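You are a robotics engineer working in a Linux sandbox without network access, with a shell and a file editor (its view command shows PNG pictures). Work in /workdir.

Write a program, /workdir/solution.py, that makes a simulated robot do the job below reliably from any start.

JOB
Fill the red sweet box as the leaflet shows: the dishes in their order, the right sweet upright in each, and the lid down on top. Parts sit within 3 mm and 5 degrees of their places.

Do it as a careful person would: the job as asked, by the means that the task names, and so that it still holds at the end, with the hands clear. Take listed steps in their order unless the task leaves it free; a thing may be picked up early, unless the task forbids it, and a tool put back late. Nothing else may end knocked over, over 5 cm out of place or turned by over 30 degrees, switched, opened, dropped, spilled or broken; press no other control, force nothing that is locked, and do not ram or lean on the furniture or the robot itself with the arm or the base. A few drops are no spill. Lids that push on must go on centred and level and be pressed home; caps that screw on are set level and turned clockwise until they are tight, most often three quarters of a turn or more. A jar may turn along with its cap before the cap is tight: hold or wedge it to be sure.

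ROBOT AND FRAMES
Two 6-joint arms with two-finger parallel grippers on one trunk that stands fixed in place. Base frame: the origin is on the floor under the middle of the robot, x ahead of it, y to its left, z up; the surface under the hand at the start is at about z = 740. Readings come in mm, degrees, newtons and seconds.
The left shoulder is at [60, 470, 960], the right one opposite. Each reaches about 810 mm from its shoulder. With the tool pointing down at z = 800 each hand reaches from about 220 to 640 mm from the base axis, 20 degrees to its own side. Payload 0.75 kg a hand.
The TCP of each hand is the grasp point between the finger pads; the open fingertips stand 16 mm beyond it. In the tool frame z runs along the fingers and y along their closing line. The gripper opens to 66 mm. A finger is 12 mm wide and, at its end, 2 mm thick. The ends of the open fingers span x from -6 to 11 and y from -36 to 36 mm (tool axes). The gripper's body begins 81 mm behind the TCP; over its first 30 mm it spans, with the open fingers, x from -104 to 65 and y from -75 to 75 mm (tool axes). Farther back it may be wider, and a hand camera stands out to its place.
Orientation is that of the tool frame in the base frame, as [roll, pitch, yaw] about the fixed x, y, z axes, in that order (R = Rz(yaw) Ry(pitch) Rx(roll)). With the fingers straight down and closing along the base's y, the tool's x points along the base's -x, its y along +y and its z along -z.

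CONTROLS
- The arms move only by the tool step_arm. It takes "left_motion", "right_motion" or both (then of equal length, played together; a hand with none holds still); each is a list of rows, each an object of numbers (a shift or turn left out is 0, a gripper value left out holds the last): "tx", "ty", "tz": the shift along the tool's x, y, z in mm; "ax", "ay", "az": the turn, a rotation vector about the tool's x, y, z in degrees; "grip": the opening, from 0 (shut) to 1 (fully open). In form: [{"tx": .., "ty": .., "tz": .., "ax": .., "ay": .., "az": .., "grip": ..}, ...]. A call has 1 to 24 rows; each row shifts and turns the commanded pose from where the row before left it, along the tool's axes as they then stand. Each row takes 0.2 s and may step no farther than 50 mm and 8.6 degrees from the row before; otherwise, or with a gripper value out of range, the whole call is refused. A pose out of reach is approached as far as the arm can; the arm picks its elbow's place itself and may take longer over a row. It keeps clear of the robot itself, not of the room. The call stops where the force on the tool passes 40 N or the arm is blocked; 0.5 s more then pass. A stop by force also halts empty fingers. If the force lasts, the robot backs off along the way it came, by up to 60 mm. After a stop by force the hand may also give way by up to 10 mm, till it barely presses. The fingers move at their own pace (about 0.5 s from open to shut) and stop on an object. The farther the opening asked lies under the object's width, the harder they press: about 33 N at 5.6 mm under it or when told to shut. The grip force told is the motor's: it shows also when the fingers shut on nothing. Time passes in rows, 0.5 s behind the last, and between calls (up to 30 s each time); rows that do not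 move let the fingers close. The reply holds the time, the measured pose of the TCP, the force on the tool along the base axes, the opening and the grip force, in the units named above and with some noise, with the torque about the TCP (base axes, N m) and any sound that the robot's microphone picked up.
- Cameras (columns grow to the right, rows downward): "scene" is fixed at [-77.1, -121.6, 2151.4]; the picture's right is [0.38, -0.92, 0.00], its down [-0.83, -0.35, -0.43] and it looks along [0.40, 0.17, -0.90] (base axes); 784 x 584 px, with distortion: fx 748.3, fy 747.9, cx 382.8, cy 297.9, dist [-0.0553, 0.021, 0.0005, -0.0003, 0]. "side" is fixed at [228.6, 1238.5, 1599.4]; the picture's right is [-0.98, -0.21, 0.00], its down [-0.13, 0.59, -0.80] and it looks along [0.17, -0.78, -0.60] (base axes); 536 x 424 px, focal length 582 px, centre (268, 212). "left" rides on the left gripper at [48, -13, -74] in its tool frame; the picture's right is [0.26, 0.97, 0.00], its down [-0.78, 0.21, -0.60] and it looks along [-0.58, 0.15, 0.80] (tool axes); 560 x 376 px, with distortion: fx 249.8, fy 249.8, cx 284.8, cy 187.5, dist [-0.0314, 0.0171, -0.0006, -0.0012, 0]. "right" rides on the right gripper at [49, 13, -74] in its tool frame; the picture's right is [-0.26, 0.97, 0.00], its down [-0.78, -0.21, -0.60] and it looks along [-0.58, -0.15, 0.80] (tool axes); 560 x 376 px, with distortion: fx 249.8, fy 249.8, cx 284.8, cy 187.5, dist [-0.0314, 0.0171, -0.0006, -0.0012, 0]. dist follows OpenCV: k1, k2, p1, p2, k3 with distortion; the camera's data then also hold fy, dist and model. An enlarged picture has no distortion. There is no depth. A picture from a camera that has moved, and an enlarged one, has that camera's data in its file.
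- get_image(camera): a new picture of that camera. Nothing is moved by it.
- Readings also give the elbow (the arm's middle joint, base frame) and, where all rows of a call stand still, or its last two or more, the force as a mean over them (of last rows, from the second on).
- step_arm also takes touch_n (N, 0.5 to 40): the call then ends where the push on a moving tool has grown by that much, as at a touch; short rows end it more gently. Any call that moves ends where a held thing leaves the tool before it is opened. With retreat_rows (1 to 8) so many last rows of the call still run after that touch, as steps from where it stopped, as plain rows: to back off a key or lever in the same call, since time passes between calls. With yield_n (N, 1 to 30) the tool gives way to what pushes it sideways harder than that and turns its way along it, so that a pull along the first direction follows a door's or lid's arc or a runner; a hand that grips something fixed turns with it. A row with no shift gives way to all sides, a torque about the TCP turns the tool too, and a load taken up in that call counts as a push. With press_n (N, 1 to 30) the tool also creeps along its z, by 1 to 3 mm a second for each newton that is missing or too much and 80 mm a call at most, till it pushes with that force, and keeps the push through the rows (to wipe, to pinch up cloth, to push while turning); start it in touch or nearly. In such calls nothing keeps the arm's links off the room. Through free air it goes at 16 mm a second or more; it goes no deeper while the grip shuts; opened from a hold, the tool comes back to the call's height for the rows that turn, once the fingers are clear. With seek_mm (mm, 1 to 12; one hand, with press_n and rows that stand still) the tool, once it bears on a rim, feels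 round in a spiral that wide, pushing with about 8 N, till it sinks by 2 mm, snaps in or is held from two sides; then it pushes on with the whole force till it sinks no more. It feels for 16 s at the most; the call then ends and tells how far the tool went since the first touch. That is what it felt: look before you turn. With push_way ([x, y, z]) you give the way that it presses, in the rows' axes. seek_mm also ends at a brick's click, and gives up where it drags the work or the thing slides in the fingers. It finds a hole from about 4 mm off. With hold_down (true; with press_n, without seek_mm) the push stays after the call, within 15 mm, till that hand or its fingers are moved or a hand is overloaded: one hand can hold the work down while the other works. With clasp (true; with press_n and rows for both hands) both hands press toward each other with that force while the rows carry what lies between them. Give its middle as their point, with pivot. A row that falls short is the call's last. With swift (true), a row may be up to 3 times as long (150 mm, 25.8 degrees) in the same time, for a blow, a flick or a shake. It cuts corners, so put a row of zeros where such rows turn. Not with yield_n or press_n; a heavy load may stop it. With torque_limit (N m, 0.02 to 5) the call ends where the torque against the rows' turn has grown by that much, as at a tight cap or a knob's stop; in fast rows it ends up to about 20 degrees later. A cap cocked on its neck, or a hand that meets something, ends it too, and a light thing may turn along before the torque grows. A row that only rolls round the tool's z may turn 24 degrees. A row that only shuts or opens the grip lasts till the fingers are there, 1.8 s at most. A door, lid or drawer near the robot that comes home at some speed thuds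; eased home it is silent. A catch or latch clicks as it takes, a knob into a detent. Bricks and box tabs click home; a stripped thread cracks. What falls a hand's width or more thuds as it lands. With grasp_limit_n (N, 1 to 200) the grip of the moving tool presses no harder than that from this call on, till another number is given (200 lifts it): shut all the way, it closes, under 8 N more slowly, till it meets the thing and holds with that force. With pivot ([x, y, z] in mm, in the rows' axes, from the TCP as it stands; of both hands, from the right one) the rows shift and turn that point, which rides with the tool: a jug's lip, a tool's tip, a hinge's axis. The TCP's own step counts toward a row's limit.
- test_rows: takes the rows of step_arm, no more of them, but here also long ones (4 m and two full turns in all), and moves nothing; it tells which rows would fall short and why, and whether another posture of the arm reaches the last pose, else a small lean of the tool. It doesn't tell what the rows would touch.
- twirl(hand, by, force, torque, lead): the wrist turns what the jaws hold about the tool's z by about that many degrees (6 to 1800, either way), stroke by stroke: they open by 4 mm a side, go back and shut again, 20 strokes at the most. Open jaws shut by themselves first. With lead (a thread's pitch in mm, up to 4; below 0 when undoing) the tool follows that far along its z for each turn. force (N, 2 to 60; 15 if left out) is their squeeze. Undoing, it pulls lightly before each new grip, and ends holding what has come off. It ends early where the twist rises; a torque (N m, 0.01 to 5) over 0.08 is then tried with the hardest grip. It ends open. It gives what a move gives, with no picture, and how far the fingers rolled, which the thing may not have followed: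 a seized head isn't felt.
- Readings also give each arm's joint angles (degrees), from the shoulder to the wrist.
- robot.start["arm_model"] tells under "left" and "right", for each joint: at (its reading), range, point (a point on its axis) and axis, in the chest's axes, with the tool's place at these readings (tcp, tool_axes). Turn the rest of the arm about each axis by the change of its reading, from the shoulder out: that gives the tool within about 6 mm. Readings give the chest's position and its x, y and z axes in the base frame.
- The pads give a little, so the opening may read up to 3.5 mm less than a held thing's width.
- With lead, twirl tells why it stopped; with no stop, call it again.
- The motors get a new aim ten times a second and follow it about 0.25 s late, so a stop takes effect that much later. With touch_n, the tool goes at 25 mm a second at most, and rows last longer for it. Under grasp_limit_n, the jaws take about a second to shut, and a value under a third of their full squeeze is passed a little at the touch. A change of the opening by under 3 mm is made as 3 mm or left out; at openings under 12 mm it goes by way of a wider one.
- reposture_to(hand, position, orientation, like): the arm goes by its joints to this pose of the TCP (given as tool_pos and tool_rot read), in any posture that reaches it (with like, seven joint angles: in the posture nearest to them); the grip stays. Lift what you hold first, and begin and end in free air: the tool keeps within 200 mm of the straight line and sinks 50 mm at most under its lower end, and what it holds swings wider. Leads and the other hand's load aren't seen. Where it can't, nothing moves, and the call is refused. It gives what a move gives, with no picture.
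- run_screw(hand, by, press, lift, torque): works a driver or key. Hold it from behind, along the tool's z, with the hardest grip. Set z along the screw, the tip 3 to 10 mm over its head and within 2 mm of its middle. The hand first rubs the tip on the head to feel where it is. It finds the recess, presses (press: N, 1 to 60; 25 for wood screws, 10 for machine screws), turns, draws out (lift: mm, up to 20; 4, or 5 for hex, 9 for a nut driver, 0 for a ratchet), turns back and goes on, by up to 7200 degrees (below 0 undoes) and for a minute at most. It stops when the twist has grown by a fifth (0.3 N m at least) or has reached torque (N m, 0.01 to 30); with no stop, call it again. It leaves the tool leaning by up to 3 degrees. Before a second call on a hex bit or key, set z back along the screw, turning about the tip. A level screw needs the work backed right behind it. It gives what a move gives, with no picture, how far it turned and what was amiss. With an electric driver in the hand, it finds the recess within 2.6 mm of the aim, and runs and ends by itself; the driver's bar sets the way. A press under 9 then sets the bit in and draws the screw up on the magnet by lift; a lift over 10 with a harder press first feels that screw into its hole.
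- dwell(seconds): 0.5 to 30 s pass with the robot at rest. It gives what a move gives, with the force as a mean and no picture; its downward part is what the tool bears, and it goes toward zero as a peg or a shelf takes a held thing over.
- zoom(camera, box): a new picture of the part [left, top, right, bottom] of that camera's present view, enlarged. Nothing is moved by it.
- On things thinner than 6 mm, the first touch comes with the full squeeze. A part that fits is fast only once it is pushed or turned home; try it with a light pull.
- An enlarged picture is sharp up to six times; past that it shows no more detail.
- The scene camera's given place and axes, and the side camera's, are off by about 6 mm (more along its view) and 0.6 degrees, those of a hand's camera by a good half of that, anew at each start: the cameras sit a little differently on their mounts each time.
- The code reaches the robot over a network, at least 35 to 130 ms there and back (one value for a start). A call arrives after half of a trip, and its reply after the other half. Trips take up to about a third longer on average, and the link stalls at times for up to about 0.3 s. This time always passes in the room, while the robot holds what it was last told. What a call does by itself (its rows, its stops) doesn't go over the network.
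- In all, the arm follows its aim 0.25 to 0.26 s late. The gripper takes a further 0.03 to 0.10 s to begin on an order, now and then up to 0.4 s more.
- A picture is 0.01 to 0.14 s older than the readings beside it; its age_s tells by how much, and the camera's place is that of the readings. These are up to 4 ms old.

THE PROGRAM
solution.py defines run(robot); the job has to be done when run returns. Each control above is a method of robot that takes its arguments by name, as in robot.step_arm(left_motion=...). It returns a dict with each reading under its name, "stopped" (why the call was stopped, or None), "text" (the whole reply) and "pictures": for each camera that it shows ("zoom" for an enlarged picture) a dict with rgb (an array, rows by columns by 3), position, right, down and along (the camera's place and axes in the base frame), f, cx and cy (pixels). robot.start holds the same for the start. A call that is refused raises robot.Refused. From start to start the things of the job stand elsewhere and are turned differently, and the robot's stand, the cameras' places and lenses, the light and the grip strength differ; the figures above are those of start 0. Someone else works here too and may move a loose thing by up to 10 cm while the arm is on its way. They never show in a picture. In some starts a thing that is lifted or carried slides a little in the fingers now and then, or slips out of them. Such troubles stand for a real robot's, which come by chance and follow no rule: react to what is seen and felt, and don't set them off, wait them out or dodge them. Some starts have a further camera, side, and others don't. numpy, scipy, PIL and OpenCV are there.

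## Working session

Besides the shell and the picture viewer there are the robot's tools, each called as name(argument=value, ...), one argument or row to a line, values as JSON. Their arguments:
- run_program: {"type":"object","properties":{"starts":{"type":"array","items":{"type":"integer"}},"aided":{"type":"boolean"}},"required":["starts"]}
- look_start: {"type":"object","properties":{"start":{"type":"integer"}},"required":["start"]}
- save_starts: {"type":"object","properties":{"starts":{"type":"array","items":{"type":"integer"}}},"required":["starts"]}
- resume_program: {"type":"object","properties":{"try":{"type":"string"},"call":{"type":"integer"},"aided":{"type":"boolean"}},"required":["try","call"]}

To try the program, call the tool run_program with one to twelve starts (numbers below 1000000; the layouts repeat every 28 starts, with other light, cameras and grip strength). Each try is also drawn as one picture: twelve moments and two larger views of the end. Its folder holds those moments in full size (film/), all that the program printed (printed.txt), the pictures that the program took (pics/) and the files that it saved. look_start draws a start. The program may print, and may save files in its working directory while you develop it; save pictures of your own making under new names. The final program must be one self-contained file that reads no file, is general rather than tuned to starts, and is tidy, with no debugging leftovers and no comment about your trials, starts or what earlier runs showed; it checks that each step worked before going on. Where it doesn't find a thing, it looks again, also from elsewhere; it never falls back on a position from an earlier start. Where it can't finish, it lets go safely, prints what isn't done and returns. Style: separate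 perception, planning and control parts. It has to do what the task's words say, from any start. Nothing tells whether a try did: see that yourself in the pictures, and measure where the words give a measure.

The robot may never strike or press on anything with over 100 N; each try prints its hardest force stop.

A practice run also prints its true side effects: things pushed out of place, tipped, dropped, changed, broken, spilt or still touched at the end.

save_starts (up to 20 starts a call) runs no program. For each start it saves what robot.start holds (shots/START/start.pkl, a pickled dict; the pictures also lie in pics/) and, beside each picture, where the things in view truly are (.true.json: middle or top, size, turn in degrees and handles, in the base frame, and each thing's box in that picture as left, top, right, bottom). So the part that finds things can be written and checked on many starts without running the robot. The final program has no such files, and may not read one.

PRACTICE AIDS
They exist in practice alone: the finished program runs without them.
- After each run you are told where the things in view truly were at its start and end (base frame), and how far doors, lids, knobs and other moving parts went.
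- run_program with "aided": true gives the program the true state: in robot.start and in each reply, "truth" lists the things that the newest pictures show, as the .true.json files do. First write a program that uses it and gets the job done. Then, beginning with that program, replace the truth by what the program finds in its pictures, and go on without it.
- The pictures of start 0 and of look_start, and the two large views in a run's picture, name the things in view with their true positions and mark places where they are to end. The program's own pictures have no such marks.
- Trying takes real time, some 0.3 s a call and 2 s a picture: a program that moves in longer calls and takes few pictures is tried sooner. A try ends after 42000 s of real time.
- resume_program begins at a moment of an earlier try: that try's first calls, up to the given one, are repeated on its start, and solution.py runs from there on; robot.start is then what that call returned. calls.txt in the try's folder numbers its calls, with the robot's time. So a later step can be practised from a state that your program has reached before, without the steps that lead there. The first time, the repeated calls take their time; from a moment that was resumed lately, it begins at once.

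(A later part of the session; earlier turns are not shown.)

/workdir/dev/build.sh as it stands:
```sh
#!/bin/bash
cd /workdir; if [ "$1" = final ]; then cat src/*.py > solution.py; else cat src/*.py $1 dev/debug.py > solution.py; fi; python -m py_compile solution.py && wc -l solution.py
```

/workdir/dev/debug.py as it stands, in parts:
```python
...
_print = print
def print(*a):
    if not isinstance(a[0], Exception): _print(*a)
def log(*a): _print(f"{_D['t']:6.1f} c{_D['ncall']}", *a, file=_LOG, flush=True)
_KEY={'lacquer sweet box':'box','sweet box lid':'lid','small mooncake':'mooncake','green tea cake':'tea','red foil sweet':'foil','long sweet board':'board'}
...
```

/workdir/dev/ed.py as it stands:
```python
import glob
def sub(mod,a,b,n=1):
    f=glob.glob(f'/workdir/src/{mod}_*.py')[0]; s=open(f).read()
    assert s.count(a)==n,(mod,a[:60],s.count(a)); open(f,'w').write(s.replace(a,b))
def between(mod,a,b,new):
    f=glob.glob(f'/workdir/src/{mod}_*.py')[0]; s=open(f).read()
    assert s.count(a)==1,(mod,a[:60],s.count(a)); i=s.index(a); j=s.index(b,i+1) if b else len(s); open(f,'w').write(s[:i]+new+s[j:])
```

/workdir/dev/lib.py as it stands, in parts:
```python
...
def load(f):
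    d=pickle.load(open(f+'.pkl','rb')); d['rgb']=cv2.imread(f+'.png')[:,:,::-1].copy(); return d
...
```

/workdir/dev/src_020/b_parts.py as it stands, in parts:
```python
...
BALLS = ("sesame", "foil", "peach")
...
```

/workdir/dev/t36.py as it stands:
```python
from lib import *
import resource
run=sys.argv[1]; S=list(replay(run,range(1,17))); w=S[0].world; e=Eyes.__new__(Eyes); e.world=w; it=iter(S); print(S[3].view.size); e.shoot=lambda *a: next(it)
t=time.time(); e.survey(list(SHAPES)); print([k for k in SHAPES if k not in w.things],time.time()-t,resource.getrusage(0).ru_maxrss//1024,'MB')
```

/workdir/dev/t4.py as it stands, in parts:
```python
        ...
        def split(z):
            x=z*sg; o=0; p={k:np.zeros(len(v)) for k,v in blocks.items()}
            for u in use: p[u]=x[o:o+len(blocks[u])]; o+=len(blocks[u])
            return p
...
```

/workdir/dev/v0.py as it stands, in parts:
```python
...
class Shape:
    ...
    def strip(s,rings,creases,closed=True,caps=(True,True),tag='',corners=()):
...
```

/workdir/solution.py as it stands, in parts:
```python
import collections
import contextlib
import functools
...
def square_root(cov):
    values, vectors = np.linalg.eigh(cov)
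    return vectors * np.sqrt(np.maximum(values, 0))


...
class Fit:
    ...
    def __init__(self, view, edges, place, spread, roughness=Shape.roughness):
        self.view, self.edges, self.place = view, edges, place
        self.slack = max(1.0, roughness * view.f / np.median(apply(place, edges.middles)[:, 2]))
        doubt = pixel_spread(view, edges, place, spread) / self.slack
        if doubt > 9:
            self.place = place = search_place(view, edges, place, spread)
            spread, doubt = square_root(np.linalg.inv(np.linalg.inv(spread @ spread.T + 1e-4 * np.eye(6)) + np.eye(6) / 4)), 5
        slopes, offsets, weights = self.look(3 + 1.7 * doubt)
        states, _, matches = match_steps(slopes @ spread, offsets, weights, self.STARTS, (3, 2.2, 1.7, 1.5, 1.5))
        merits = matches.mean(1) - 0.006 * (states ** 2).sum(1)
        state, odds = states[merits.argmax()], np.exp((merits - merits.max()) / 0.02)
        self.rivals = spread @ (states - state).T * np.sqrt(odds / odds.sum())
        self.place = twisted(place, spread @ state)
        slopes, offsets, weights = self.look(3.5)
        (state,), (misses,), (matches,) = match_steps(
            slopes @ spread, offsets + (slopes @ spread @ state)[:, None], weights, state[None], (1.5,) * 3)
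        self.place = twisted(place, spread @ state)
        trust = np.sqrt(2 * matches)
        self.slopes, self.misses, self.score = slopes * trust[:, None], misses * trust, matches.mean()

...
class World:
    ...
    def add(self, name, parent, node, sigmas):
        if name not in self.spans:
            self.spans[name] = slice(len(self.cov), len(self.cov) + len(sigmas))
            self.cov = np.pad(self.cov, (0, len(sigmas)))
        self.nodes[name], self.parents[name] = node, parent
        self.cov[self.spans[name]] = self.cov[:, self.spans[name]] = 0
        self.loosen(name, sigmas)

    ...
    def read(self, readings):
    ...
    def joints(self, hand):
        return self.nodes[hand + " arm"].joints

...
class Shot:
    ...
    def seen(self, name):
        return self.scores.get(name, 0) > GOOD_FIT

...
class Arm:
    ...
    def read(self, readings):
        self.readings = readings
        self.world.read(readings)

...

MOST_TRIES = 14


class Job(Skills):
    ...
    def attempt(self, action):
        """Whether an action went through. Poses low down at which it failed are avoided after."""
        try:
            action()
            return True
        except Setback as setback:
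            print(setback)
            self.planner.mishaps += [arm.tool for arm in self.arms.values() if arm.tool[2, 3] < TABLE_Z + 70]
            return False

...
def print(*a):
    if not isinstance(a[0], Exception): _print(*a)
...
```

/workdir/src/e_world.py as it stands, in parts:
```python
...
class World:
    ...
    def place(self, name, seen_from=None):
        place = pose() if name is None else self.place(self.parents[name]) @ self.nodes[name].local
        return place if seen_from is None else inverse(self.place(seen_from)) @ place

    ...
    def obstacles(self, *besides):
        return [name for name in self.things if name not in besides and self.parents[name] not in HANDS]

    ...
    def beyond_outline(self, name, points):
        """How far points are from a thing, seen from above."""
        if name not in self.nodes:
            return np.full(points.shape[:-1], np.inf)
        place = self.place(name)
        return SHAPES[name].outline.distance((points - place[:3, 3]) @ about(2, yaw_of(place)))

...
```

```bash
cd /workdir/dev && cat > e.py <<'E'
from ed import *
between('e','        propped = rise > 9.5','        if toppled[merits.argmax()]','''        propped = any(abs(self.beyond_outline(other, place[:3, 3])) < 17 for other in self.obstacles(name))
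        # A ball that is off its foot lies higher. That counts most for foil, which mirrors other colours.
        hint = np.clip(rise - (3.2 if self.parents[name] else 4.6), -2.5, 2.5)
        hint = hint if name in BALLS and rise < 9.5 and not propped else -1.5
        merits = merits + toppled * hint * (17 if name == "foil" else 2)
''')
E
python e.py; cd ..; cat src/d_vision.py | sed -n '1,172p'; cat src/d_vision.py | sed -n '/^def patch_near/,/^def sweep_table/p'
```

```text
# ======================================================================================
# Perception: fitting shapes to the edges in one picture
# ======================================================================================

EDGE_DIRECTIONS = 12
CLEAR_STEP = 0.11  # the relative change of colour over a slack that counts as half an edge


def hidden(eye, points, faces):
    """Which points lie behind one of the triangles, seen from the eye."""
    if not len(faces) or not len(points):
        return np.zeros(len(points), bool)
    a, b, c = (faces - eye).transpose(1, 0, 2)
    rays = points - eye
    volume = np.einsum("ij,ij->i", a, np.cross(b, c))
    u, v, w = (rays @ (np.cross(p, q) * np.sign(volume)[:, None]).T
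               for p, q in ((a, b), (b, c), (c, a)))
    behind = (u + v + w) * (1 - 0.6 / norm(rays, axis=1))[:, None] > np.abs(volume)
    return ((u >= 0) & (v >= 0) & (w >= 0) & behind).any(1)


def closeness(slack):
    """A table that turns quarter pixels from an edge into a score from 1 to 0."""
    return np.float32(np.exp(-0.5 * (np.arange(256) / 4 / slack) ** 2).round(6))


class View:
    """A picture without distortion. Points are given in its camera's frame."""

    def __init__(self, picture):
        self.rgb, self.f = picture["rgb"], picture["f"]
        self.centre = np.array([picture["cx"], picture["cy"]])
        self.size = np.array(self.rgb.shape[1::-1])
        self.lens = np.array([[self.f, 0, self.centre[0]], [0, self.f, self.centre[1]], [0, 0, 1]])
        if picture.get("dist") is not None:
            real = self.lens.copy()
            real[1, 1] = picture["fy"]
            self.rgb = cv2.remap(
                self.rgb, *cv2.initUndistortRectifyMap(real, np.array(picture["dist"]), None,
                                                       self.lens, self.size, cv2.CV_32FC1),
                cv2.INTER_CUBIC, borderMode=cv2.BORDER_REPLICATE)
        axes = np.c_[picture["right"], picture["down"], picture["along"]]
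        self.told_pose = pose(picture["position"], Rotation.from_matrix(axes).as_matrix())
        self.smooth = cv2.GaussianBlur(self.rgb.astype(np.float32), (0, 0), 0.6) + 25

    @property
    def log(self):
        return cv2.log(self.smooth)

    def pixels(self, points):
        return points[..., :2] / np.maximum(points[..., 2:], 1) * self.f + self.centre

    def shows(self, points, margin=4):
        pixels = self.pixels(points)
        return (points[..., 2] > 20) & ((pixels > margin) & (pixels < self.size - 1 - margin)).all(-1)

    def values_at(self, image, points):
        columns, rows = np.clip(self.pixels(points).round(), 0, self.size - 1).astype(int).T
        return image[rows, columns]

    def directions(self, edges):
        """The class of each edge piece's normal in the picture."""
        run = np.diff(self.pixels(edges.ends), axis=1)[:, 0]
        share = np.arctan2(run[:, 1], run[:, 0]) / np.pi + 0.5
        return np.round(share * EDGE_DIRECTIONS).astype(int) % EDGE_DIRECTIONS

    def edge_distance(self):
        """For each class of direction, how many quarter pixels each pixel is from such an edge."""
        smooth = cv2.GaussianBlur(self.log, (0, 0), 0.7)
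        gx, gy = cv2.Sobel(smooth, -1, 1, 0), cv2.Sobel(smooth, -1, 0, 1)
        xx, yy, xy = (gx * gx).sum(2), (gy * gy).sum(2), (gx * gy).sum(2)
        angle, strength = 0.5 * np.arctan2(2 * xy, xx - yy), np.sqrt(xx + yy) * 250
        edges = cv2.Canny((strength * np.cos(angle)).astype(np.int16),
                          (strength * np.sin(angle)).astype(np.int16), 60, 130, L2gradient=True) > 0
        step = np.pi / EDGE_DIRECTIONS
        blank = [~edges | (np.abs(wrap(angle - k * step, np.pi)) > 1.1 * step)
                 for k in range(EDGE_DIRECTIONS)]
        return np.stack([cv2.convertScaleAbs(cv2.distanceTransform(np.uint8(b), cv2.DIST_L2, 3), alpha=4)
                         for b in blank])

    def steps_across(self, edges, reach, slack):
        """Looks so many slacks (of so many pixels) across each piece: gives its normal, and the
        offsets and weights of the clearest steps in colour."""
        a, b = self.pixels(edges.ends).transpose(1, 0, 2)
        normal = unit(b - a)[:, ::-1] * (-1, 1)
        across, along = np.arange(-reach - 1, reach + 1.01, 0.5), np.linspace(0.08, 0.92, 9)
        grid = (a[:, None, None] + along[:, None, None] * (b - a)[:, None, None]
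                + across[:, None] * normal[:, None, None] * slack)
        colours = cv2.remap(self.smooth, grid.astype(np.float32).reshape(len(a), -1, 2), None,
                            cv2.INTER_LINEAR, borderMode=cv2.BORDER_REPLICATE)
        profile = colours.reshape(*grid.shape[:3], 3).mean(1)
        steps = profile[:, 2:] - profile[:, :-2]
        slope, contrast = norm(steps, axis=2), norm(steps / profile[:, 1:-1], axis=2)[:, 1:-1]
        before, here, after = slope[:, :-2], slope[:, 1:-1], slope[:, 2:]
        offsets = across[2:-2] + np.clip(0.25 * (before - after) / np.minimum(before - 2 * here + after, -1e-9), -1, 1)
        weights = ((here > before) & (here >= after)) / (1 + (CLEAR_STEP / (contrast + 1e-6)) ** 2)
        weights *= 1 - np.maximum(-np.sign(steps[:, 1:-1, 0]) * edges.signs[:, None], 0)
        best = np.arange(len(a))[:, None], np.argsort(-weights, axis=1)[:, :2 + int(reach / 2)]
        return normal, offsets[best], weights[best]

    def colours_within(self, points):
        mask = np.zeros(self.rgb.shape[:2], np.uint8)
        cv2.fillConvexPoly(mask, cv2.convexHull(self.pixels(points).round().astype(np.int32)), 1)
        return np.log(self.smooth[mask > 0])


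def visible_edges(view, shape, place, blockers=()):
    """The shape's edge pieces that the picture should show, with the shape at this place in
    the camera's frame and these triangles in the way."""
    edges = shape.edges(inverse(place)[:3, 3])
    points = apply(place, edges.middles)
    keep = view.shows(points)
    for faces in (apply(place, shape.faces), *blockers):
        keep[keep] = ~hidden(np.zeros(3), points[keep], faces)
    return edges[keep]


def pixel_spread(view, edges, place, spread):
    """How many pixels the edges may be off, if the place is unsure by these twists (columns)."""
    points = edges.middles[::max(1, len(edges) // 20)]
    there = view.pixels(apply(place, points))
    moved = [view.pixels(apply(twisted(place, twist), points)) - there for twist in spread.T]
    return np.sqrt(np.square(moved).sum((0, 2)).mean())


def search_place(view, edges, place, spread, patch=None, seed=0, crowd=700, rounds=9):
    """The place, within some multiples of the spread, where the edges match best. A patch gives
    points on the thing's surface, and a map of the picture that tells where they may lie."""
    random = np.random.default_rng(seed)
    edges = edges[::1 + len(edges) // 160]
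    classes = view.directions(edges.moved(place))
    arms = np.float32(np.vstack([edges.middles, patch[0]] if patch else [edges.middles]) @ place[:3, :3].T)
    trials = np.r_[np.zeros((1, spread.shape[1])), random.normal(size=(4 * crowd, spread.shape[1]))]
    on_edge, within = np.s_[:, :len(edges)], np.s_[:, len(edges):]
    for _ in range(rounds):
        twists = trials @ spread.T
        pixels = view.pixels(arms @ np.float32(turn(twists[:, 3:]).transpose(0, 2, 1))
                             + np.float32(place[:3, 3] + twists[:, None, :3]))
        slack = np.clip(np.sqrt(pixels[:200].var(0).sum(1).mean()) / 4, 1.2, 10)
        columns, rows = np.clip(pixels + 0.5, 0, view.size - 1).astype(int).transpose(2, 0, 1)
        distances = view.edge_distance[classes, rows[on_edge], columns[on_edge]]
        scores = closeness(slack)[distances].mean(1) - 0.002 * (trials ** 2).sum(1)
        if patch:
            scores += patch[1][rows[within], columns[within]].mean(1)
        elite = trials[np.argsort(-scores)[:40]]
        parent, one, other = random.integers(0, len(elite), (3, crowd))
        steps = (elite[one] - elite[other]) * random.uniform(0.1, 0.7, (crowd, 1))
        trials = np.r_[elite, elite[parent // random.integers(1, 4, crowd)] + steps]
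    return twisted(place, spread @ trials[0])


def match_steps(slopes, offsets, weights, states, widths):
    """Draws each state to where its pieces lie on steps; gives the states, and for each
    piece its miss and how well it matches."""
    squares = np.einsum("ni,nj->nij", slopes, slopes).reshape(len(slopes), -1)
    size = slopes.shape[1]
    for width in (*widths, None):
        misses = offsets - (states @ slopes.T).astype(np.float32)[..., None]
        matches = weights / (1 + (misses / (width or widths[-1])) ** 2) ** 2
        best = matches.argmax(2)[..., None]
        misses, matches = (np.take_along_axis(values, best, 2)[..., 0] for values in (misses, matches))
        if width:
            pull = matches * 2 / width ** 2
            states = states + np.linalg.solve((pull @ squares).reshape(-1, size, size) + np.eye(size),
                                              ((pull * misses) @ slopes - states)[..., None])[..., 0]
    return states, misses, matches


class Fit:
def patch_near(mask, pixel, reach):
    """The pixels of the patch in a mask that is the largest for its distance from a pixel."""
    _, labels, stats, centres = cv2.connectedComponentsWithStats(np.uint8(mask))
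    merits = stats[:, cv2.CC_STAT_AREA] * np.exp(-(norm(centres - pixel, axis=1) / reach) ** 2)
    return np.argwhere(mask & (labels == np.r_[0, merits[1:]].argmax()))[:, ::-1]


def match_planes(shape, planes):
    """The pose, leaning or on a side, at which the shape just touches these planes (normal and
    distance) from within, and the share of them that it touches."""
    random = np.random.default_rng(0)
    corners = np.vstack([shape.outline.corners(0.7, z) for z in (1, shape.top)])
    normals, distances = planes[:, :3], planes[:, 3]
    rotations = Rotation.from_quat(random.normal(size=(9000, 4))).as_matrix()
    for scatter in (6, 3, 1.5, 0):
        rotations = rotations[rotations[:, 2, 2] > -0.3]
        gaps = distances - (corners @ rotations.transpose(0, 2, 1) @ normals.T).max(1)
        trust = np.ones_like(gaps)
        for width in (20, 10, 5, 3, 3):
            pulls = normals.T * trust[:, None] ** 2
            spots = np.linalg.solve(pulls @ normals, pulls @ gaps[..., None])[..., 0]
            trust = 1 / (1 + ((gaps - spots @ normals.T) / width) ** 2)
        feet = spots[:, 2] + (rotations[:, 2] @ corners.T).min(1) - TABLE_Z
        shares = trust.mean(1) * (-7 < feet) * (feet < 38)
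        best = np.argsort(-shares)[:40]
        match = pose(spots[best[0]], rotations[best[0]]), shares[best[0]]
        rotations = turn(random.normal(size=(1200, 3)) * scatter) @ rotations[np.resize(best, 1200)]
    return match


def sweep_table(view, camera, shape, yaws, step, area):
```

```bash
cd /workdir && dev/build.sh final && python - <<'E'
import ast,re,collections
s=open('solution.py').read(); t=ast.parse(s)
names=set()
for n in ast.walk(t):
    if isinstance(n,(ast.FunctionDef,ast.ClassDef)): names.add(n.name)
    if isinstance(n,ast.Name) and n.id.isupper(): names.add(n.id)
    if isinstance(n,ast.Attribute) and isinstance(n.ctx,ast.Store): names.add(n.attr)
for n in sorted(names):
    if len(re.findall(r'\b'+n+r'\b',s))<2: print('unused',n)
for f in ast.walk(t):
    if isinstance(f,ast.FunctionDef):
        st={n.id for n in ast.walk(f) if isinstance(n,ast.Name) and isinstance(n.ctx,ast.Store)}|{a.arg for a in f.args.args}
        ld={n.id for n in ast.walk(f) if isinstance(n,ast.Name) and isinstance(n.ctx,ast.Load)}
        u=st-ld-{'_','self','cls'}
        if u: print('unused var',f.name,u)
print(collections.Counter(min(len(l)//10*10,130) for l in s.split('\n') if len(l)>=100))
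for i,l in enumerate(s.split('\n')):
    if len(l)>120: print(i,len(l),l.strip()[:60])
E
```

```text
2532 solution.py
unused __getitem__
unused __len__
unused __missing__
unused var sweep_table {'score'}
Counter({100: 96, 110: 23, 120: 1})
714 126 spread, doubt = square_root(np.linalg.inv(np.linalg.inv(spre
```

```bash
cd /workdir/dev && cat > e.py <<'E'
from ed import *
sub('d','''            spread, doubt = square_root(np.linalg.inv(np.linalg.inv(spread @ spread.T + 1e-4 * np.eye(6)) + np.eye(6) / 4)), 5
''','''            firmness = np.linalg.inv(spread @ spread.T + 1e-4 * np.eye(6)) + np.eye(6) / 4
            spread, doubt = square_root(np.linalg.inv(firmness)), 5
''')
sub('a','import collections\n','''"""Fills the sweet box as its leaflet shows: the seven dishes, their sweets, then the lid.

Perception fits the edges of the known parts to pictures, and keeps all poses, with the errors of
the arms and cameras, in one Kalman filter. Planning chooses the hand, the grip and any stopover
on the table. Control makes up for the soft joints. The job takes the first thing that is not yet
in its place, moves it, looks at the outcome, and goes on from what it has seen.
"""

import collections
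''')
sub('j','''        except Setback as setback:
            print(setback)
''','''        except (Setback, self.eyes.robot.Refused, *FAILED_FITS) as setback:
            print("Setback:", setback)
''')
sub('j','''MOST_TRIES = 14
''','''MOST_TRIES = 14
FAILED_FITS = (ValueError, LookupError, ArithmeticError, cv2.error)  # where a picture shows too little
''')
E
python e.py; python - <<'E'
s=open('/workdir/dev/debug.py').read()
s=s.replace("    if not isinstance(a[0], Exception): _print(*a)\n","    if not isinstance(a[-1], Exception): _print(*a)\n    elif not isinstance(a[-1], Setback): log(traceback.format_exc()); _print('EXC', repr(a[-1]))\n")
open('/workdir/dev/debug.py','w').write(s)
import numpy as np; print(issubclass(np.linalg.LinAlgError,ValueError))
E
cd ..; dev/build.sh final; grep -n -i -E "#.*(start|run |trial)" solution.py; cd dev; for r in 019_start7 019_start12 019_start19 017_start13 018_start3 018_start5 022_start40 022_start46; do python t36.py $r | tail -1; done; python t13.py 0 4 15 17
```

```text
True
2542 solution.py
[] 14.843006372451782 317 MB
[] 15.222660779953003 318 MB
[] 15.093300819396973 318 MB
[] 15.337174415588379 317 MB
[] 15.385115385055542 318 MB
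[] 15.330949306488037 317 MB
[] 15.427149057388306 318 MB
[] 15.12019968032837 318 MB
0 D=[594, 780] [box1 85>510] moo:<lid>R0(16)R41(10)L0d6 pea:L20(6)d8 alm:L35(5)  57
4 D=[640, 682] [box1 145>509] pur:<orange>L0L34(8) tea:R28(9)L10 pea:L10(4)d8 alm:R28(5)  101
15 D=[636, 640] pin:L34(4) [box1 160>509] pur:<orange>L0L34(7) alm:R28(4)  87
17 D=[686, 644] yel:L34(6) [box3 195>561] pin:<orange>L0L-12 [green1 55>509] pea:L10(5)d8  133
```

```bash
cd /workdir && cp solution.py dev/final_a.py
```

```text
(no output)
```

run_program(
  starts=[20,21,22,23,24,25],
)

```text
start 20: the program ran to its end; ended at 1014 s after 738 calls; force stops 0; side effects: none; picture: runs/023_start20/film.png
truly, at the start (base frame, mm): lacquer sweet box middle [511.0, 245.0, 748.0], turned -74.0 degrees; white centre dish middle [312.0, 306.0, 753.0], turned -62.0 degrees; pink fan dish middle [417.0, 593.0, 753.0], turned -81.0 degrees; yellow fan dish middle [308.0, 426.0, 753.0], turned -71.0 degrees; green fan dish middle [542.0, 456.0, 753.0], turned -78.0 degrees; blue fan dish middle [237.0, 601.0, 753.0], turned 101.0 degrees; orange fan dish middle [395.0, 457.0, 753.0], turned -75.0 degrees; purple fan dish middle [638.0, 575.0, 753.0], turned -160.0 degrees; small mooncake middle [568.0, -252.0, 749.0], turned 172.0 degrees; green tea cake middle [344.0, 138.0, 755.0], turned -76.0 degrees; taro cake middle [419.0, 8.0, 752.0], turned -157.0 degrees; red foil sweet middle [289.0, 200.0, 753.0], turned -60.0 degrees; sesame ball middle [372.0, -178.0, 753.0], turned 89.0 degrees; almond cake middle [429.0, -148.0, 754.0], turned 84.0 degrees; peach bun middle [356.0, 50.0, 760.0], turned -136.0 degrees; sweet box lid middle [605.0, -66.0, 770.0], turned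 -77.0 degrees
truly, at the end (base frame, mm): lacquer sweet box middle [511.0, 245.0, 748.0], turned -74.0 degrees; white centre dish middle [510.0, 245.0, 758.0], turned -14.0 degrees; pink fan dish middle [570.0, 263.0, 758.0], turned -74.0 degrees; yellow fan dish middle [525.0, 306.0, 758.0], turned -14.0 degrees; green fan dish middle [466.0, 288.0, 758.0], turned 46.0 degrees; blue fan dish middle [452.0, 228.0, 758.0], turned 106.0 degrees; orange fan dish middle [496.0, 185.0, 758.0], turned 166.0 degrees; purple fan dish middle [557.0, 202.0, 758.0], turned -134.0 degrees; small mooncake middle [511.0, 246.0, 758.0], turned -90.0 degrees; green tea cake middle [569.0, 264.0, 758.0], turned -52.0 degrees; taro cake middle [525.0, 306.0, 758.0], turned -178.0 degrees; red foil sweet middle [466.0, 289.0, 759.0], turned -29.0 degrees; sesame ball middle [451.0, 229.0, 762.0], turned 115.0 degrees; almond cake middle [496.0, 186.0, 757.0], turned 176.0 degrees; peach bun middle [558.0, 202.0, 763.0], turned -120.0 degrees; sweet box lid middle [511.0, 244.0, 779.0], turned -14.0 degrees
The box is filled and shut.

start 21: the program ran to its end; ended at 1224 s after 874 calls; force stops 0; side effects: none; picture: runs/023_start21/film.png
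truly, at the start (base frame, mm): lacquer sweet box middle [523.0, -38.0, 748.0], turned -97.0 degrees; white centre dish middle [337.0, 89.0, 753.0], turned -101.0 degrees; pink fan dish middle [506.0, 323.0, 753.0], turned -101.0 degrees; yellow fan dish middle [367.0, 198.0, 753.0], turned -85.0 degrees; green fan dish middle [609.0, 183.0, 753.0], turned -84.0 degrees; blue fan dish middle [360.0, 360.0, 753.0], turned -96.0 degrees; orange fan dish middle [509.0, 174.0, 753.0], turned -91.0 degrees; purple fan dish middle [704.0, 282.0, 753.0], turned 2.0 degrees; small mooncake middle [257.0, -257.0, 753.0], turned 19.0 degrees; green tea cake middle [254.0, -195.0, 749.0], turned -167.0 degrees; taro cake middle [333.0, -363.0, 749.0], turned 83.0 degrees; red foil sweet middle [276.0, -18.0, 750.0], turned -14.0 degrees; sesame ball middle [312.0, -155.0, 759.0], turned 75.0 degrees; almond cake middle [344.0, -457.0, 748.0], turned -163.0 degrees; peach bun middle [345.0, -73.0, 760.0], turned -137.0 degrees; sweet box lid middle [483.0, -306.0, 770.0], turned -97.0 degrees
truly, at the end (base frame, mm): lacquer sweet box middle [484.0, 185.0, 748.0], turned -98.0 degrees; white centre dish middle [484.0, 184.0, 758.0], turned -97.0 degrees; pink fan dish middle [545.0, 175.0, 758.0], turned -98.0 degrees; yellow fan dish middle [522.0, 233.0, 758.0], turned -38.0 degrees; green fan dish middle [461.0, 243.0, 758.0], turned 22.0 degrees; blue fan dish middle [422.0, 193.0, 758.0], turned 82.0 degrees; orange fan dish middle [446.0, 134.0, 758.0], turned 142.0 degrees; purple fan dish middle [508.0, 127.0, 758.0], turned -158.0 degrees; small mooncake middle [483.0, 183.0, 758.0], turned -6.0 degrees; green tea cake middle [546.0, 175.0, 758.0], turned -130.0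 degrees; taro cake middle [522.0, 233.0, 758.0], turned 127.0 degrees; red foil sweet middle [461.0, 242.0, 759.0], turned 31.0 degrees; sesame ball middle [423.0, 192.0, 762.0], turned 135.0 degrees; almond cake middle [445.0, 135.0, 757.0], turned -82.0 degrees; peach bun middle [507.0, 128.0, 763.0], turned -108.0 degrees; sweet box lid middle [484.0, 184.0, 779.0], turned -38.0 degrees
The box is filled and shut.

start 22: the program ran to its end; ended at 959 s after 712 calls; force stops 0; side effects: none; picture: runs/023_start22/film.png
truly, at the start (base frame, mm): lacquer sweet box middle [500.0, 143.0, 748.0], turned -84.0 degrees; white centre dish middle [325.0, 223.0, 753.0], turned -93.0 degrees; pink fan dish middle [432.0, 515.0, 753.0], turned -73.0 degrees; yellow fan dish middle [316.0, 336.0, 753.0], turned -64.0 degrees; green fan dish middle [544.0, 380.0, 753.0], turned -84.0 degrees; blue fan dish middle [295.0, 519.0, 753.0], turned -137.0 degrees; orange fan dish middle [415.0, 386.0, 753.0], turned -86.0 degrees; purple fan dish middle [570.0, 541.0, 753.0], turned 100.0 degrees; small mooncake middle [351.0, -9.0, 755.0], turned 49.0 degrees; green tea cake middle [369.0, 64.0, 753.0], turned 142.0 degrees; taro cake middle [359.0, -111.0, 755.0], turned -7.0 degrees; red foil sweet middle [313.0, 132.0, 756.0], turned 84.0 degrees; sesame ball middle [503.0, -295.0, 753.0], turned -29.0 degrees; almond cake middle [399.0, -368.0, 748.0], turned 63.0 degrees; peach bun middle [265.0, 82.0, 754.0], turned -140.0 degrees; sweet box lid middle [561.0, -110.0, 770.0], turned -82.0 degrees
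truly, at the end (base frame, mm): lacquer sweet box middle [476.0, 170.0, 748.0], turned -84.0 degrees; white centre dish middle [476.0, 170.0, 758.0], turned -84.0 degrees; pink fan dish middle [537.0, 177.0, 758.0], turned -84.0 degrees; yellow fan dish middle [501.0, 227.0, 758.0], turned -24.0 degrees; green fan dish middle [438.0, 220.0, 758.0], turned 36.0 degrees; blue fan dish middle [413.0, 165.0, 758.0], turned 96.0 degrees; orange fan dish middle [451.0, 112.0, 758.0], turned 156.0 degrees; purple fan dish middle [513.0, 120.0, 758.0], turned -144.0 degrees; small mooncake middle [475.0, 170.0, 758.0], turned 84.0 degrees; green tea cake middle [538.0, 177.0, 758.0], turned 163.0 degrees; taro cake middle [500.0, 228.0, 758.0], turned -31.0 degrees; red foil sweet middle [438.0, 222.0, 759.0], turned 103.0 degrees; sesame ball middle [413.0, 164.0, 762.0], turned 36.0 degrees; almond cake middle [451.0, 113.0, 757.0], turned 31.0 degrees; peach bun middle [513.0, 120.0, 763.0], turned -104.0 degrees; sweet box lid middle [477.0, 170.0, 779.0], turned -24.0 degrees
The box is filled and shut.

start 23: the program ran to its end; ended at 990 s after 701 calls; force stops 1, the hardest at 40 N; side effects: none; picture: runs/023_start23/film.png
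truly, at the start (base frame, mm): lacquer sweet box middle [513.0, 45.0, 748.0], turned -81.0 degrees; white centre dish middle [326.0, 154.0, 753.0], turned -116.0 degrees; pink fan dish middle [440.0, 432.0, 753.0], turned -82.0 degrees; yellow fan dish middle [324.0, 256.0, 753.0], turned -1.0 degrees; green fan dish middle [551.0, 241.0, 753.0], turned 28.0 degrees; blue fan dish middle [327.0, 377.0, 753.0], turned -62.0 degrees; orange fan dish middle [434.0, 237.0, 753.0], turned -78.0 degrees; purple fan dish middle [556.0, 417.0, 753.0], turned 140.0 degrees; small mooncake middle [364.0, -239.0, 755.0], turned -87.0 degrees; green tea cake middle [364.0, 30.0, 755.0], turned -68.0 degrees; taro cake middle [327.0, -171.0, 754.0], turned 139.0 degrees; red foil sweet middle [282.0, -57.0, 750.0], turned -4.0 degrees; sesame ball middle [367.0, -108.0, 759.0], turned 18.0 degrees; almond cake middle [307.0, -352.0, 748.0], turned -73.0 degrees; peach bun middle [359.0, -51.0, 760.0], turned 35.0 degrees; sweet box lid middle [521.0, -242.0, 770.0], turned -86.0 degrees
truly, at the end (base frame, mm): lacquer sweet box middle [457.0, 151.0, 748.0], turned -81.0 degrees; white centre dish middle [457.0, 151.0, 758.0], turned -21.0 degrees; pink fan dish middle [519.0, 160.0, 758.0], turned -81.0 degrees; yellow fan dish middle [480.0, 210.0, 758.0], turned -21.0 degrees; green fan dish middle [419.0, 200.0, 758.0], turned 39.0 degrees; blue fan dish middle [396.0, 141.0, 758.0], turned 99.0 degrees; orange fan dish middle [434.0, 92.0, 758.0], turned 159.0 degrees; purple fan dish middle [497.0, 103.0, 758.0], turned -141.0 degrees; small mooncake middle [457.0, 151.0, 758.0], turned -10.0 degrees; green tea cake middle [517.0, 161.0, 758.0], turned -36.0 degrees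; taro cake middle [480.0, 209.0, 758.0], turned 124.0 degrees; red foil sweet middle [419.0, 200.0, 759.0], turned 35.0 degrees; sesame ball middle [396.0, 142.0, 762.0], turned 71.0 degrees; almond cake middle [434.0, 92.0, 757.0], turned -117.0 degrees; peach bun middle [497.0, 102.0, 763.0], turned 51.0 degrees; sweet box lid middle [457.0, 150.0, 779.0], turned -21.0 degrees
Setback: green has moved
Setback: the right arm stopped in row 1 (right hand): the force on the tool passed its limit at 40 N (the readings are from after the stop); the commanded pose is now the measured one
The box is filled and shut.

start 24: the program ran to its end; ended at 1061 s after 785 calls; force stops 0; side effects: none; picture: runs/023_start24/film.png
truly, at the start (base frame, mm): lacquer sweet box middle [493.0, 16.0, 748.0], turned -105.0 degrees; white centre dish middle [339.0, 123.0, 753.0], turned 99.0 degrees; pink fan dish middle [545.0, 433.0, 753.0], turned 133.0 degrees; yellow fan dish middle [385.0, 244.0, 753.0], turned -107.0 degrees; green fan dish middle [553.0, 217.0, 753.0], turned -99.0 degrees; blue fan dish middle [367.0, 398.0, 753.0], turned -24.0 degrees; orange fan dish middle [473.0, 239.0, 753.0], turned -99.0 degrees; purple fan dish middle [696.0, 328.0, 753.0], turned -178.0 degrees; small mooncake middle [281.0, -244.0, 755.0], turned -95.0 degrees; green tea cake middle [314.0, -66.0, 755.0], turned 119.0 degrees; taro cake middle [344.0, -439.0, 749.0], turned -91.0 degrees; red foil sweet middle [279.0, 24.0, 756.0], turned 54.0 degrees; sesame ball middle [227.0, -105.0, 753.0], turned -20.0 degrees; almond cake middle [266.0, -180.0, 754.0], turned -83.0 degrees; peach bun middle [239.0, -51.0, 754.0], turned 17.0 degrees; sweet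 box lid middle [454.0, -292.0, 770.0], turned -98.0 degrees
truly, at the end (base frame, mm): lacquer sweet box middle [437.0, 123.0, 748.0], turned -107.0 degrees; white centre dish middle [437.0, 122.0, 758.0], turned 133.0 degrees; pink fan dish middle [497.0, 104.0, 758.0], turned -107.0 degrees; yellow fan dish middle [481.0, 165.0, 758.0], turned -47.0 degrees; green fan dish middle [422.0, 184.0, 758.0], turned 13.0 degrees; blue fan dish middle [377.0, 141.0, 758.0], turned 74.0 degrees; orange fan dish middle [392.0, 79.0, 758.0], turned 133.0 degrees; purple fan dish middle [451.0, 62.0, 758.0], turned -167.0 degrees; small mooncake middle [436.0, 123.0, 758.0], turned -44.0 degrees; green tea cake middle [496.0, 105.0, 758.0], turned 141.0 degrees; taro cake middle [481.0, 166.0, 758.0], turned -25.0 degrees; red foil sweet middle [423.0, 184.0, 759.0], turned 82.0 degrees; sesame ball middle [377.0, 142.0, 762.0], turned 61.0 degrees; almond cake middle [391.0, 79.0, 757.0], turned 47.0 degrees; peach bun middle [450.0, 62.0, 763.0], turned 38.0 degrees; sweet box lid middle [437.0, 123.0, 779.0], turned -107.0 degrees
The box is filled and shut.

start 25: the program ran to its end; ended at 1093 s after 837 calls; force stops 0; side effects: none; picture: runs/023_start25/film.png
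truly, at the start (base frame, mm): lacquer sweet box middle [512.0, 145.0, 748.0], turned -83.0 degrees; white centre dish middle [314.0, 250.0, 753.0], turned 91.0 degrees; pink fan dish middle [487.0, 611.0, 753.0], turned 95.0 degrees; yellow fan dish middle [342.0, 379.0, 753.0], turned -91.0 degrees; green fan dish middle [487.0, 484.0, 753.0], turned 99.0 degrees; blue fan dish middle [333.0, 522.0, 753.0], turned -111.0 degrees; orange fan dish middle [459.0, 352.0, 753.0], turned -72.0 degrees; purple fan dish middle [594.0, 508.0, 753.0], turned 86.0 degrees; small mooncake middle [377.0, -122.0, 753.0], turned 54.0 degrees; green tea cake middle [263.0, 363.0, 749.0], turned 27.0 degrees; taro cake middle [299.0, -151.0, 752.0], turned 10.0 degrees; red foil sweet middle [360.0, 158.0, 750.0], turned -170.0 degrees; sesame ball middle [309.0, -62.0, 759.0], turned -23.0 degrees; almond cake middle [338.0, -259.0, 754.0], turned -116.0 degrees; peach bun middle [328.0, 7.0, 760.0], turned -156.0 degrees; sweet box lid middle [544.0, -124.0, 770.0], turned -85.0 degrees
truly, at the end (base frame, mm): lacquer sweet box middle [481.0, 182.0, 748.0], turned -83.0 degrees; white centre dish middle [480.0, 183.0, 758.0], turned 97.0 degrees; pink fan dish middle [543.0, 190.0, 758.0], turned -83.0 degrees; yellow fan dish middle [506.0, 239.0, 758.0], turned -23.0 degrees; green fan dish middle [444.0, 234.0, 758.0], turned 37.0 degrees; blue fan dish middle [419.0, 175.0, 758.0], turned 97.0 degrees; orange fan dish middle [456.0, 125.0, 758.0], turned 157.0 degrees; purple fan dish middle [518.0, 133.0, 758.0], turned -143.0 degrees; small mooncake middle [480.0, 184.0, 758.0], turned 108.0 degrees; green tea cake middle [543.0, 190.0, 758.0], turned -27.0 degrees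; taro cake middle [506.0, 240.0, 758.0], turned 25.0 degrees; red foil sweet middle [443.0, 232.0, 759.0], turned -101.0 degrees; sesame ball middle [420.0, 176.0, 762.0], turned 29.0 degrees; almond cake middle [456.0, 126.0, 757.0], turned -65.0 degrees; peach bun middle [518.0, 133.0, 763.0], turned -134.0 degrees; sweet box lid middle [481.0, 182.0, 779.0], turned -23.0 degrees
Setback: yellow is not where it was
Setback: sesame is not where it was
The box is filled and shut.
```

```bash
cd /workdir; ls runs/023_start23 runs/023_start23/film; ls runs/023_start23/pics | wc -l; ls runs/023_start23/pics | head -5; head -5 runs/023_start23/calls.txt | cut -c1-200; grep -n -i -B14 -A8 "stop\|limit at" runs/023_start23/calls.txt | cut -c1-170 | head -40
```

```text
runs/023_start23:
calls.txt
film
film.png
pics
printed.txt
solution.py

runs/023_start23/film:
00_0s.png
01_50s.png
02_83s.png
03_127s.png
04_202s.png
05_291s.png
06_390s.png
07_512s.png
08_616s.png
09_748s.png
10_860s.png
11_990s.png
644
000_left.json
000_left.png
000_right.json
000_right.png
000_scene.json
1 0.1 s get_image
2 0.3 s get_image
3 0.4 s get_image
4 3.7 s step_arm
5 6.9 s step_arm
```

View /workdir/runs/023_start23/film.png

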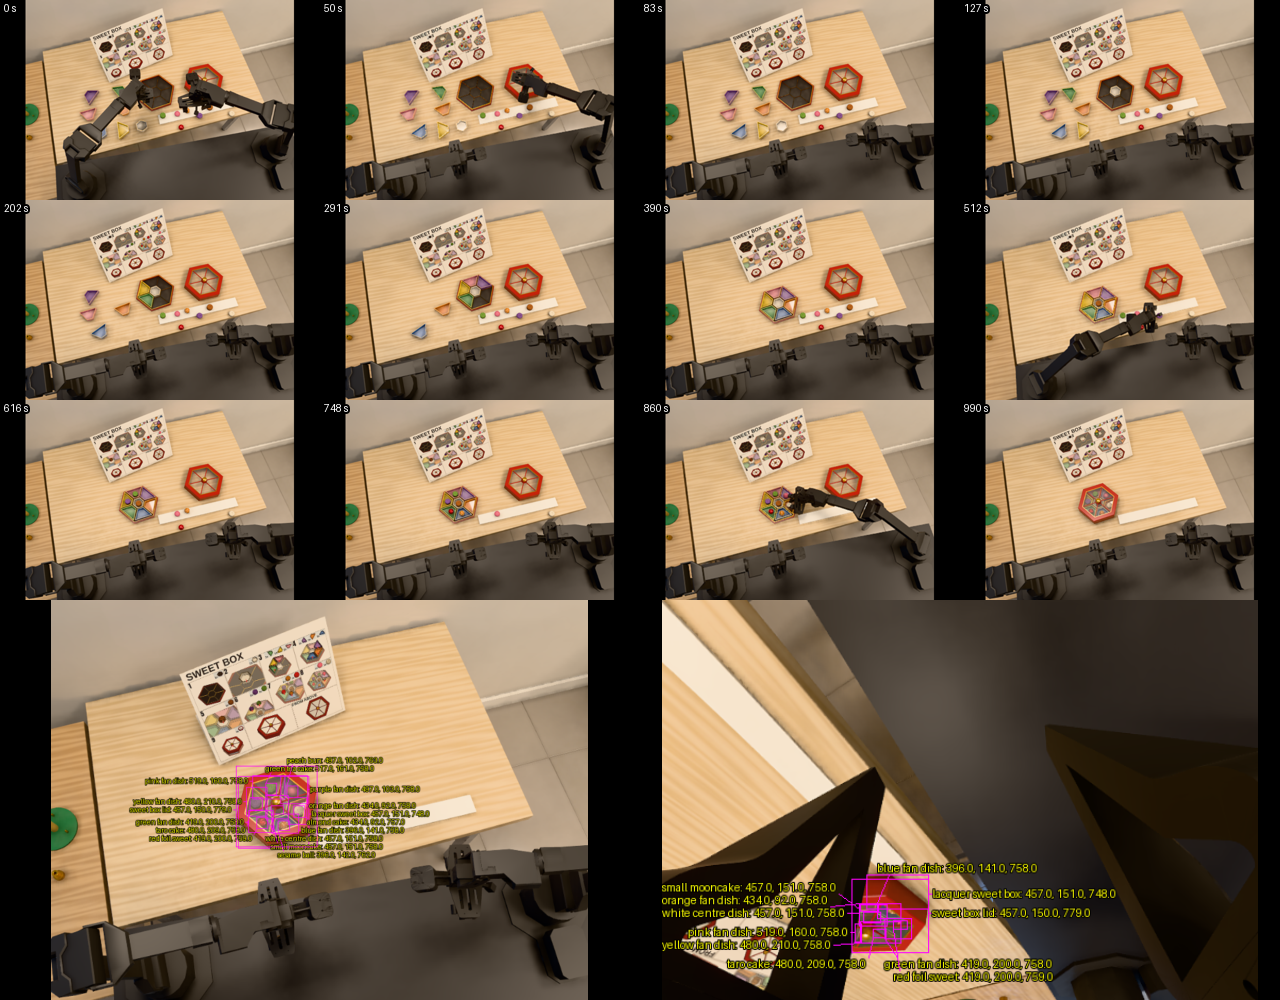

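```bash
cd /workdir/runs/023_start23 && awk '$2>800' calls.txt | awk '{printf "%s:%s:%s ", $1,$2,substr($4,1,1) substr($5,1,12)}'; echo; ls pics/*.json | tail -75 | while read f; do python -c "
import json,sys; d=json.load(open('$f')); print('$f'[5:-5], [round(x) for x in d['position']], end='; ')"; done; cat pics/300_*.json | head -c 600
```

```text
572:801.6:s 573:801.7:g 574:802.1:z 575:806.2:s 576:806.4:g 577:806.7:z 578:810.7:s 579:810.9:g 580:811.2:z 581:816.5:s 582:816.6:g 583:816.9:z 584:817.2:z 585:819.9:s 586:820.0:g 587:821.4:z 588:825.7:s 589:825.8:g 590:827.2:z 591:831.5:s 592:831.6:g 593:833.1:z 594:838.4:s 595:838.5:g 596:840.5:s 597:840.6:g 598:841.6:s 599:843.1:s 600:843.9:s 601:844.7:s 602:846.8:s 603:848.8:s 604:848.9:g 605:853.9:s 606:854.0:g 607:855.7:s 608:857.5:s 609:858.4:s 610:859.2:s 611:860.0:s 612:860.9:s 613:861.0:g 614:862.0:s 615:862.8:s 616:863.7:s 617:864.5:s 618:865.3:s 619:866.4:s 620:868.0:s 621:869.0:s 622:870.9:s 623:871.0:g 624:876.7:s 625:877.7:s 626:882.4:s 627:882.5:g 628:882.9:z 629:887.5:s 630:887.7:g 631:889.4:z 632:894.0:s 633:894.1:g 634:894.4:z 635:898.3:s 636:898.4:g 637:898.8:z 638:901.9:s 639:902.0:g 640:906.0:s 641:909.7:s 642:909.8:g 643:911.7:s 644:911.8:g 645:912.7:s 646:914.4:s 647:915.9:s 648:917.9:s 649:918.1:g 650:921.0:s 651:921.1:g 652:922.7:s 653:924.4:s 654:926.0:s 655:926.1:g 656:927.2:s 657:928.0:s 658:929.7:s 659:930.7:s 660:932.5:s 661:935.2:s 662:935.3:g 663:935.7:z 664:940.4:s 665:940.5:g 666:940.8:z 667:944.6:s 668:944.7:g 669:945.1:z 670:948.9:s 671:949.1:g 672:949.5:z 673:952.9:s 674:957.4:s 675:957.5:g 676:959.5:s 677:959.6:g 678:961.3:s 679:962.1:s 680:963.0:s 681:963.8:s 682:964.6:s 683:966.2:s 684:968.0:s 685:968.1:g 686:971.5:s 687:971.7:g 688:973.4:s 689:975.0:s 690:976.0:s 691:976.8:s 692:976.9:g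 693:978.9:s 694:979.0:g 695:980.6:s 696:982.4:s 697:983.4:s 698:985.2:s 699:985.4:g 700:985.9:z 701:989.9:s 
554_left [444, 166, 910]; 560_left [447, 168, 853]; 565_left [446, 168, 925]; 567_left [430, 175, 953]; 568_zoom [430, 175, 953]; 570_left [361, 229, 940]; 571_zoom [361, 229, 940]; 573_left [429, 238, 938]; 574_zoom [429, 238, 938]; 576_scene [-68, 142, 2105]; 577_zoom [-68, 142, 2105]; 578_zoom [-68, 142, 2105]; 580_right [342, -19, 943]; 581_zoom [342, -19, 943]; 583_right [309, -88, 934]; 584_zoom [309, -88, 934]; 586_right [371, -62, 955]; 587_zoom [371, -62, 955]; 590_left [390, -33, 922]; 592_left [396, -39, 880]; 600_left [401, -41, 888]; 603_left [533, 122, 906]; 607_left [534, 123, 856]; 612_left [526, 122, 927]; 614_left [512, 141, 948]; 615_zoom [512, 141, 948]; 617_left [442, 138, 946]; 618_zoom [442, 138, 946]; 620_left [506, 82, 964]; 621_zoom [506, 82, 964]; 623_scene [-68, 142, 2105]; 624_zoom [-68, 142, 2105]; 625_zoom [-68, 142, 2105]; 627_right [310, -371, 930]; 628_zoom [310, -371, 930]; 630_right [245, -367, 918]; 631_zoom [245, -367, 918]; 633_right [305, -322, 925]; 634_zoom [305, -322, 925]; 636_right [327, -372, 899]; 638_right [316, -352, 861]; 645_right [311, -346, 892]; 647_right [443, 92, 913]; 655_right [435, 95, 858]; 665_right [432, 76, 913]; 669_left [440, 67, 950]; 670_zoom [440, 67, 950]; 672_left [382, 131, 934]; 673_zoom [382, 131, 934]; 675_left [450, 130, 936]; 676_zoom [450, 130, 936]; 678_scene [-68, 142, 2105]; 679_zoom [-68, 142, 2105]; 681_left [382, 198, 1020]; 684_right [474, -244, 940]; 686_right [472, -242, 896]; 691_right [473, -243, 909]; 693_right [313, -117, 918]; 697_right [312, -116, 872]; 704_scene [-68, 142, 2105]; 705_zoom [-68, 142, 2105]; 707_right [341, -65, 1083]; 708_zoom [341, -65, 1083]; 710_right [283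, -159, 1075]; 711_zoom [283, -159, 1075]; 713_right [368, -114, 1095]; 714_zoom [368, -114, 1095]; 717_left [380, -75, 955]; 719_left [384, -84, 914]; 727_left [390, -91, 914]; 729_left [482, 179, 933]; 734_left [486, 181, 897]; 736_left [486, 181, 887]; 742_left [477, 180, 958]; 743_zoom [477, 180, 958]; cat: 'pics/300_*.json': No such file or directory
```

```bash
cd /workdir/runs/023_start23/pics && python -c "
import cv2,numpy as np
r=lambda n: cv2.resize(cv2.imread(n+'.png'),(448,300))
cv2.imwrite('/workdir/dev/m1.png',np.vstack([np.hstack([r(n) for n in ('691_right','693_right','697_right')]),np.hstack([r(n) for n in ('705_zoom','707_right','719_left')])]))"
```

```text
(no output)
```

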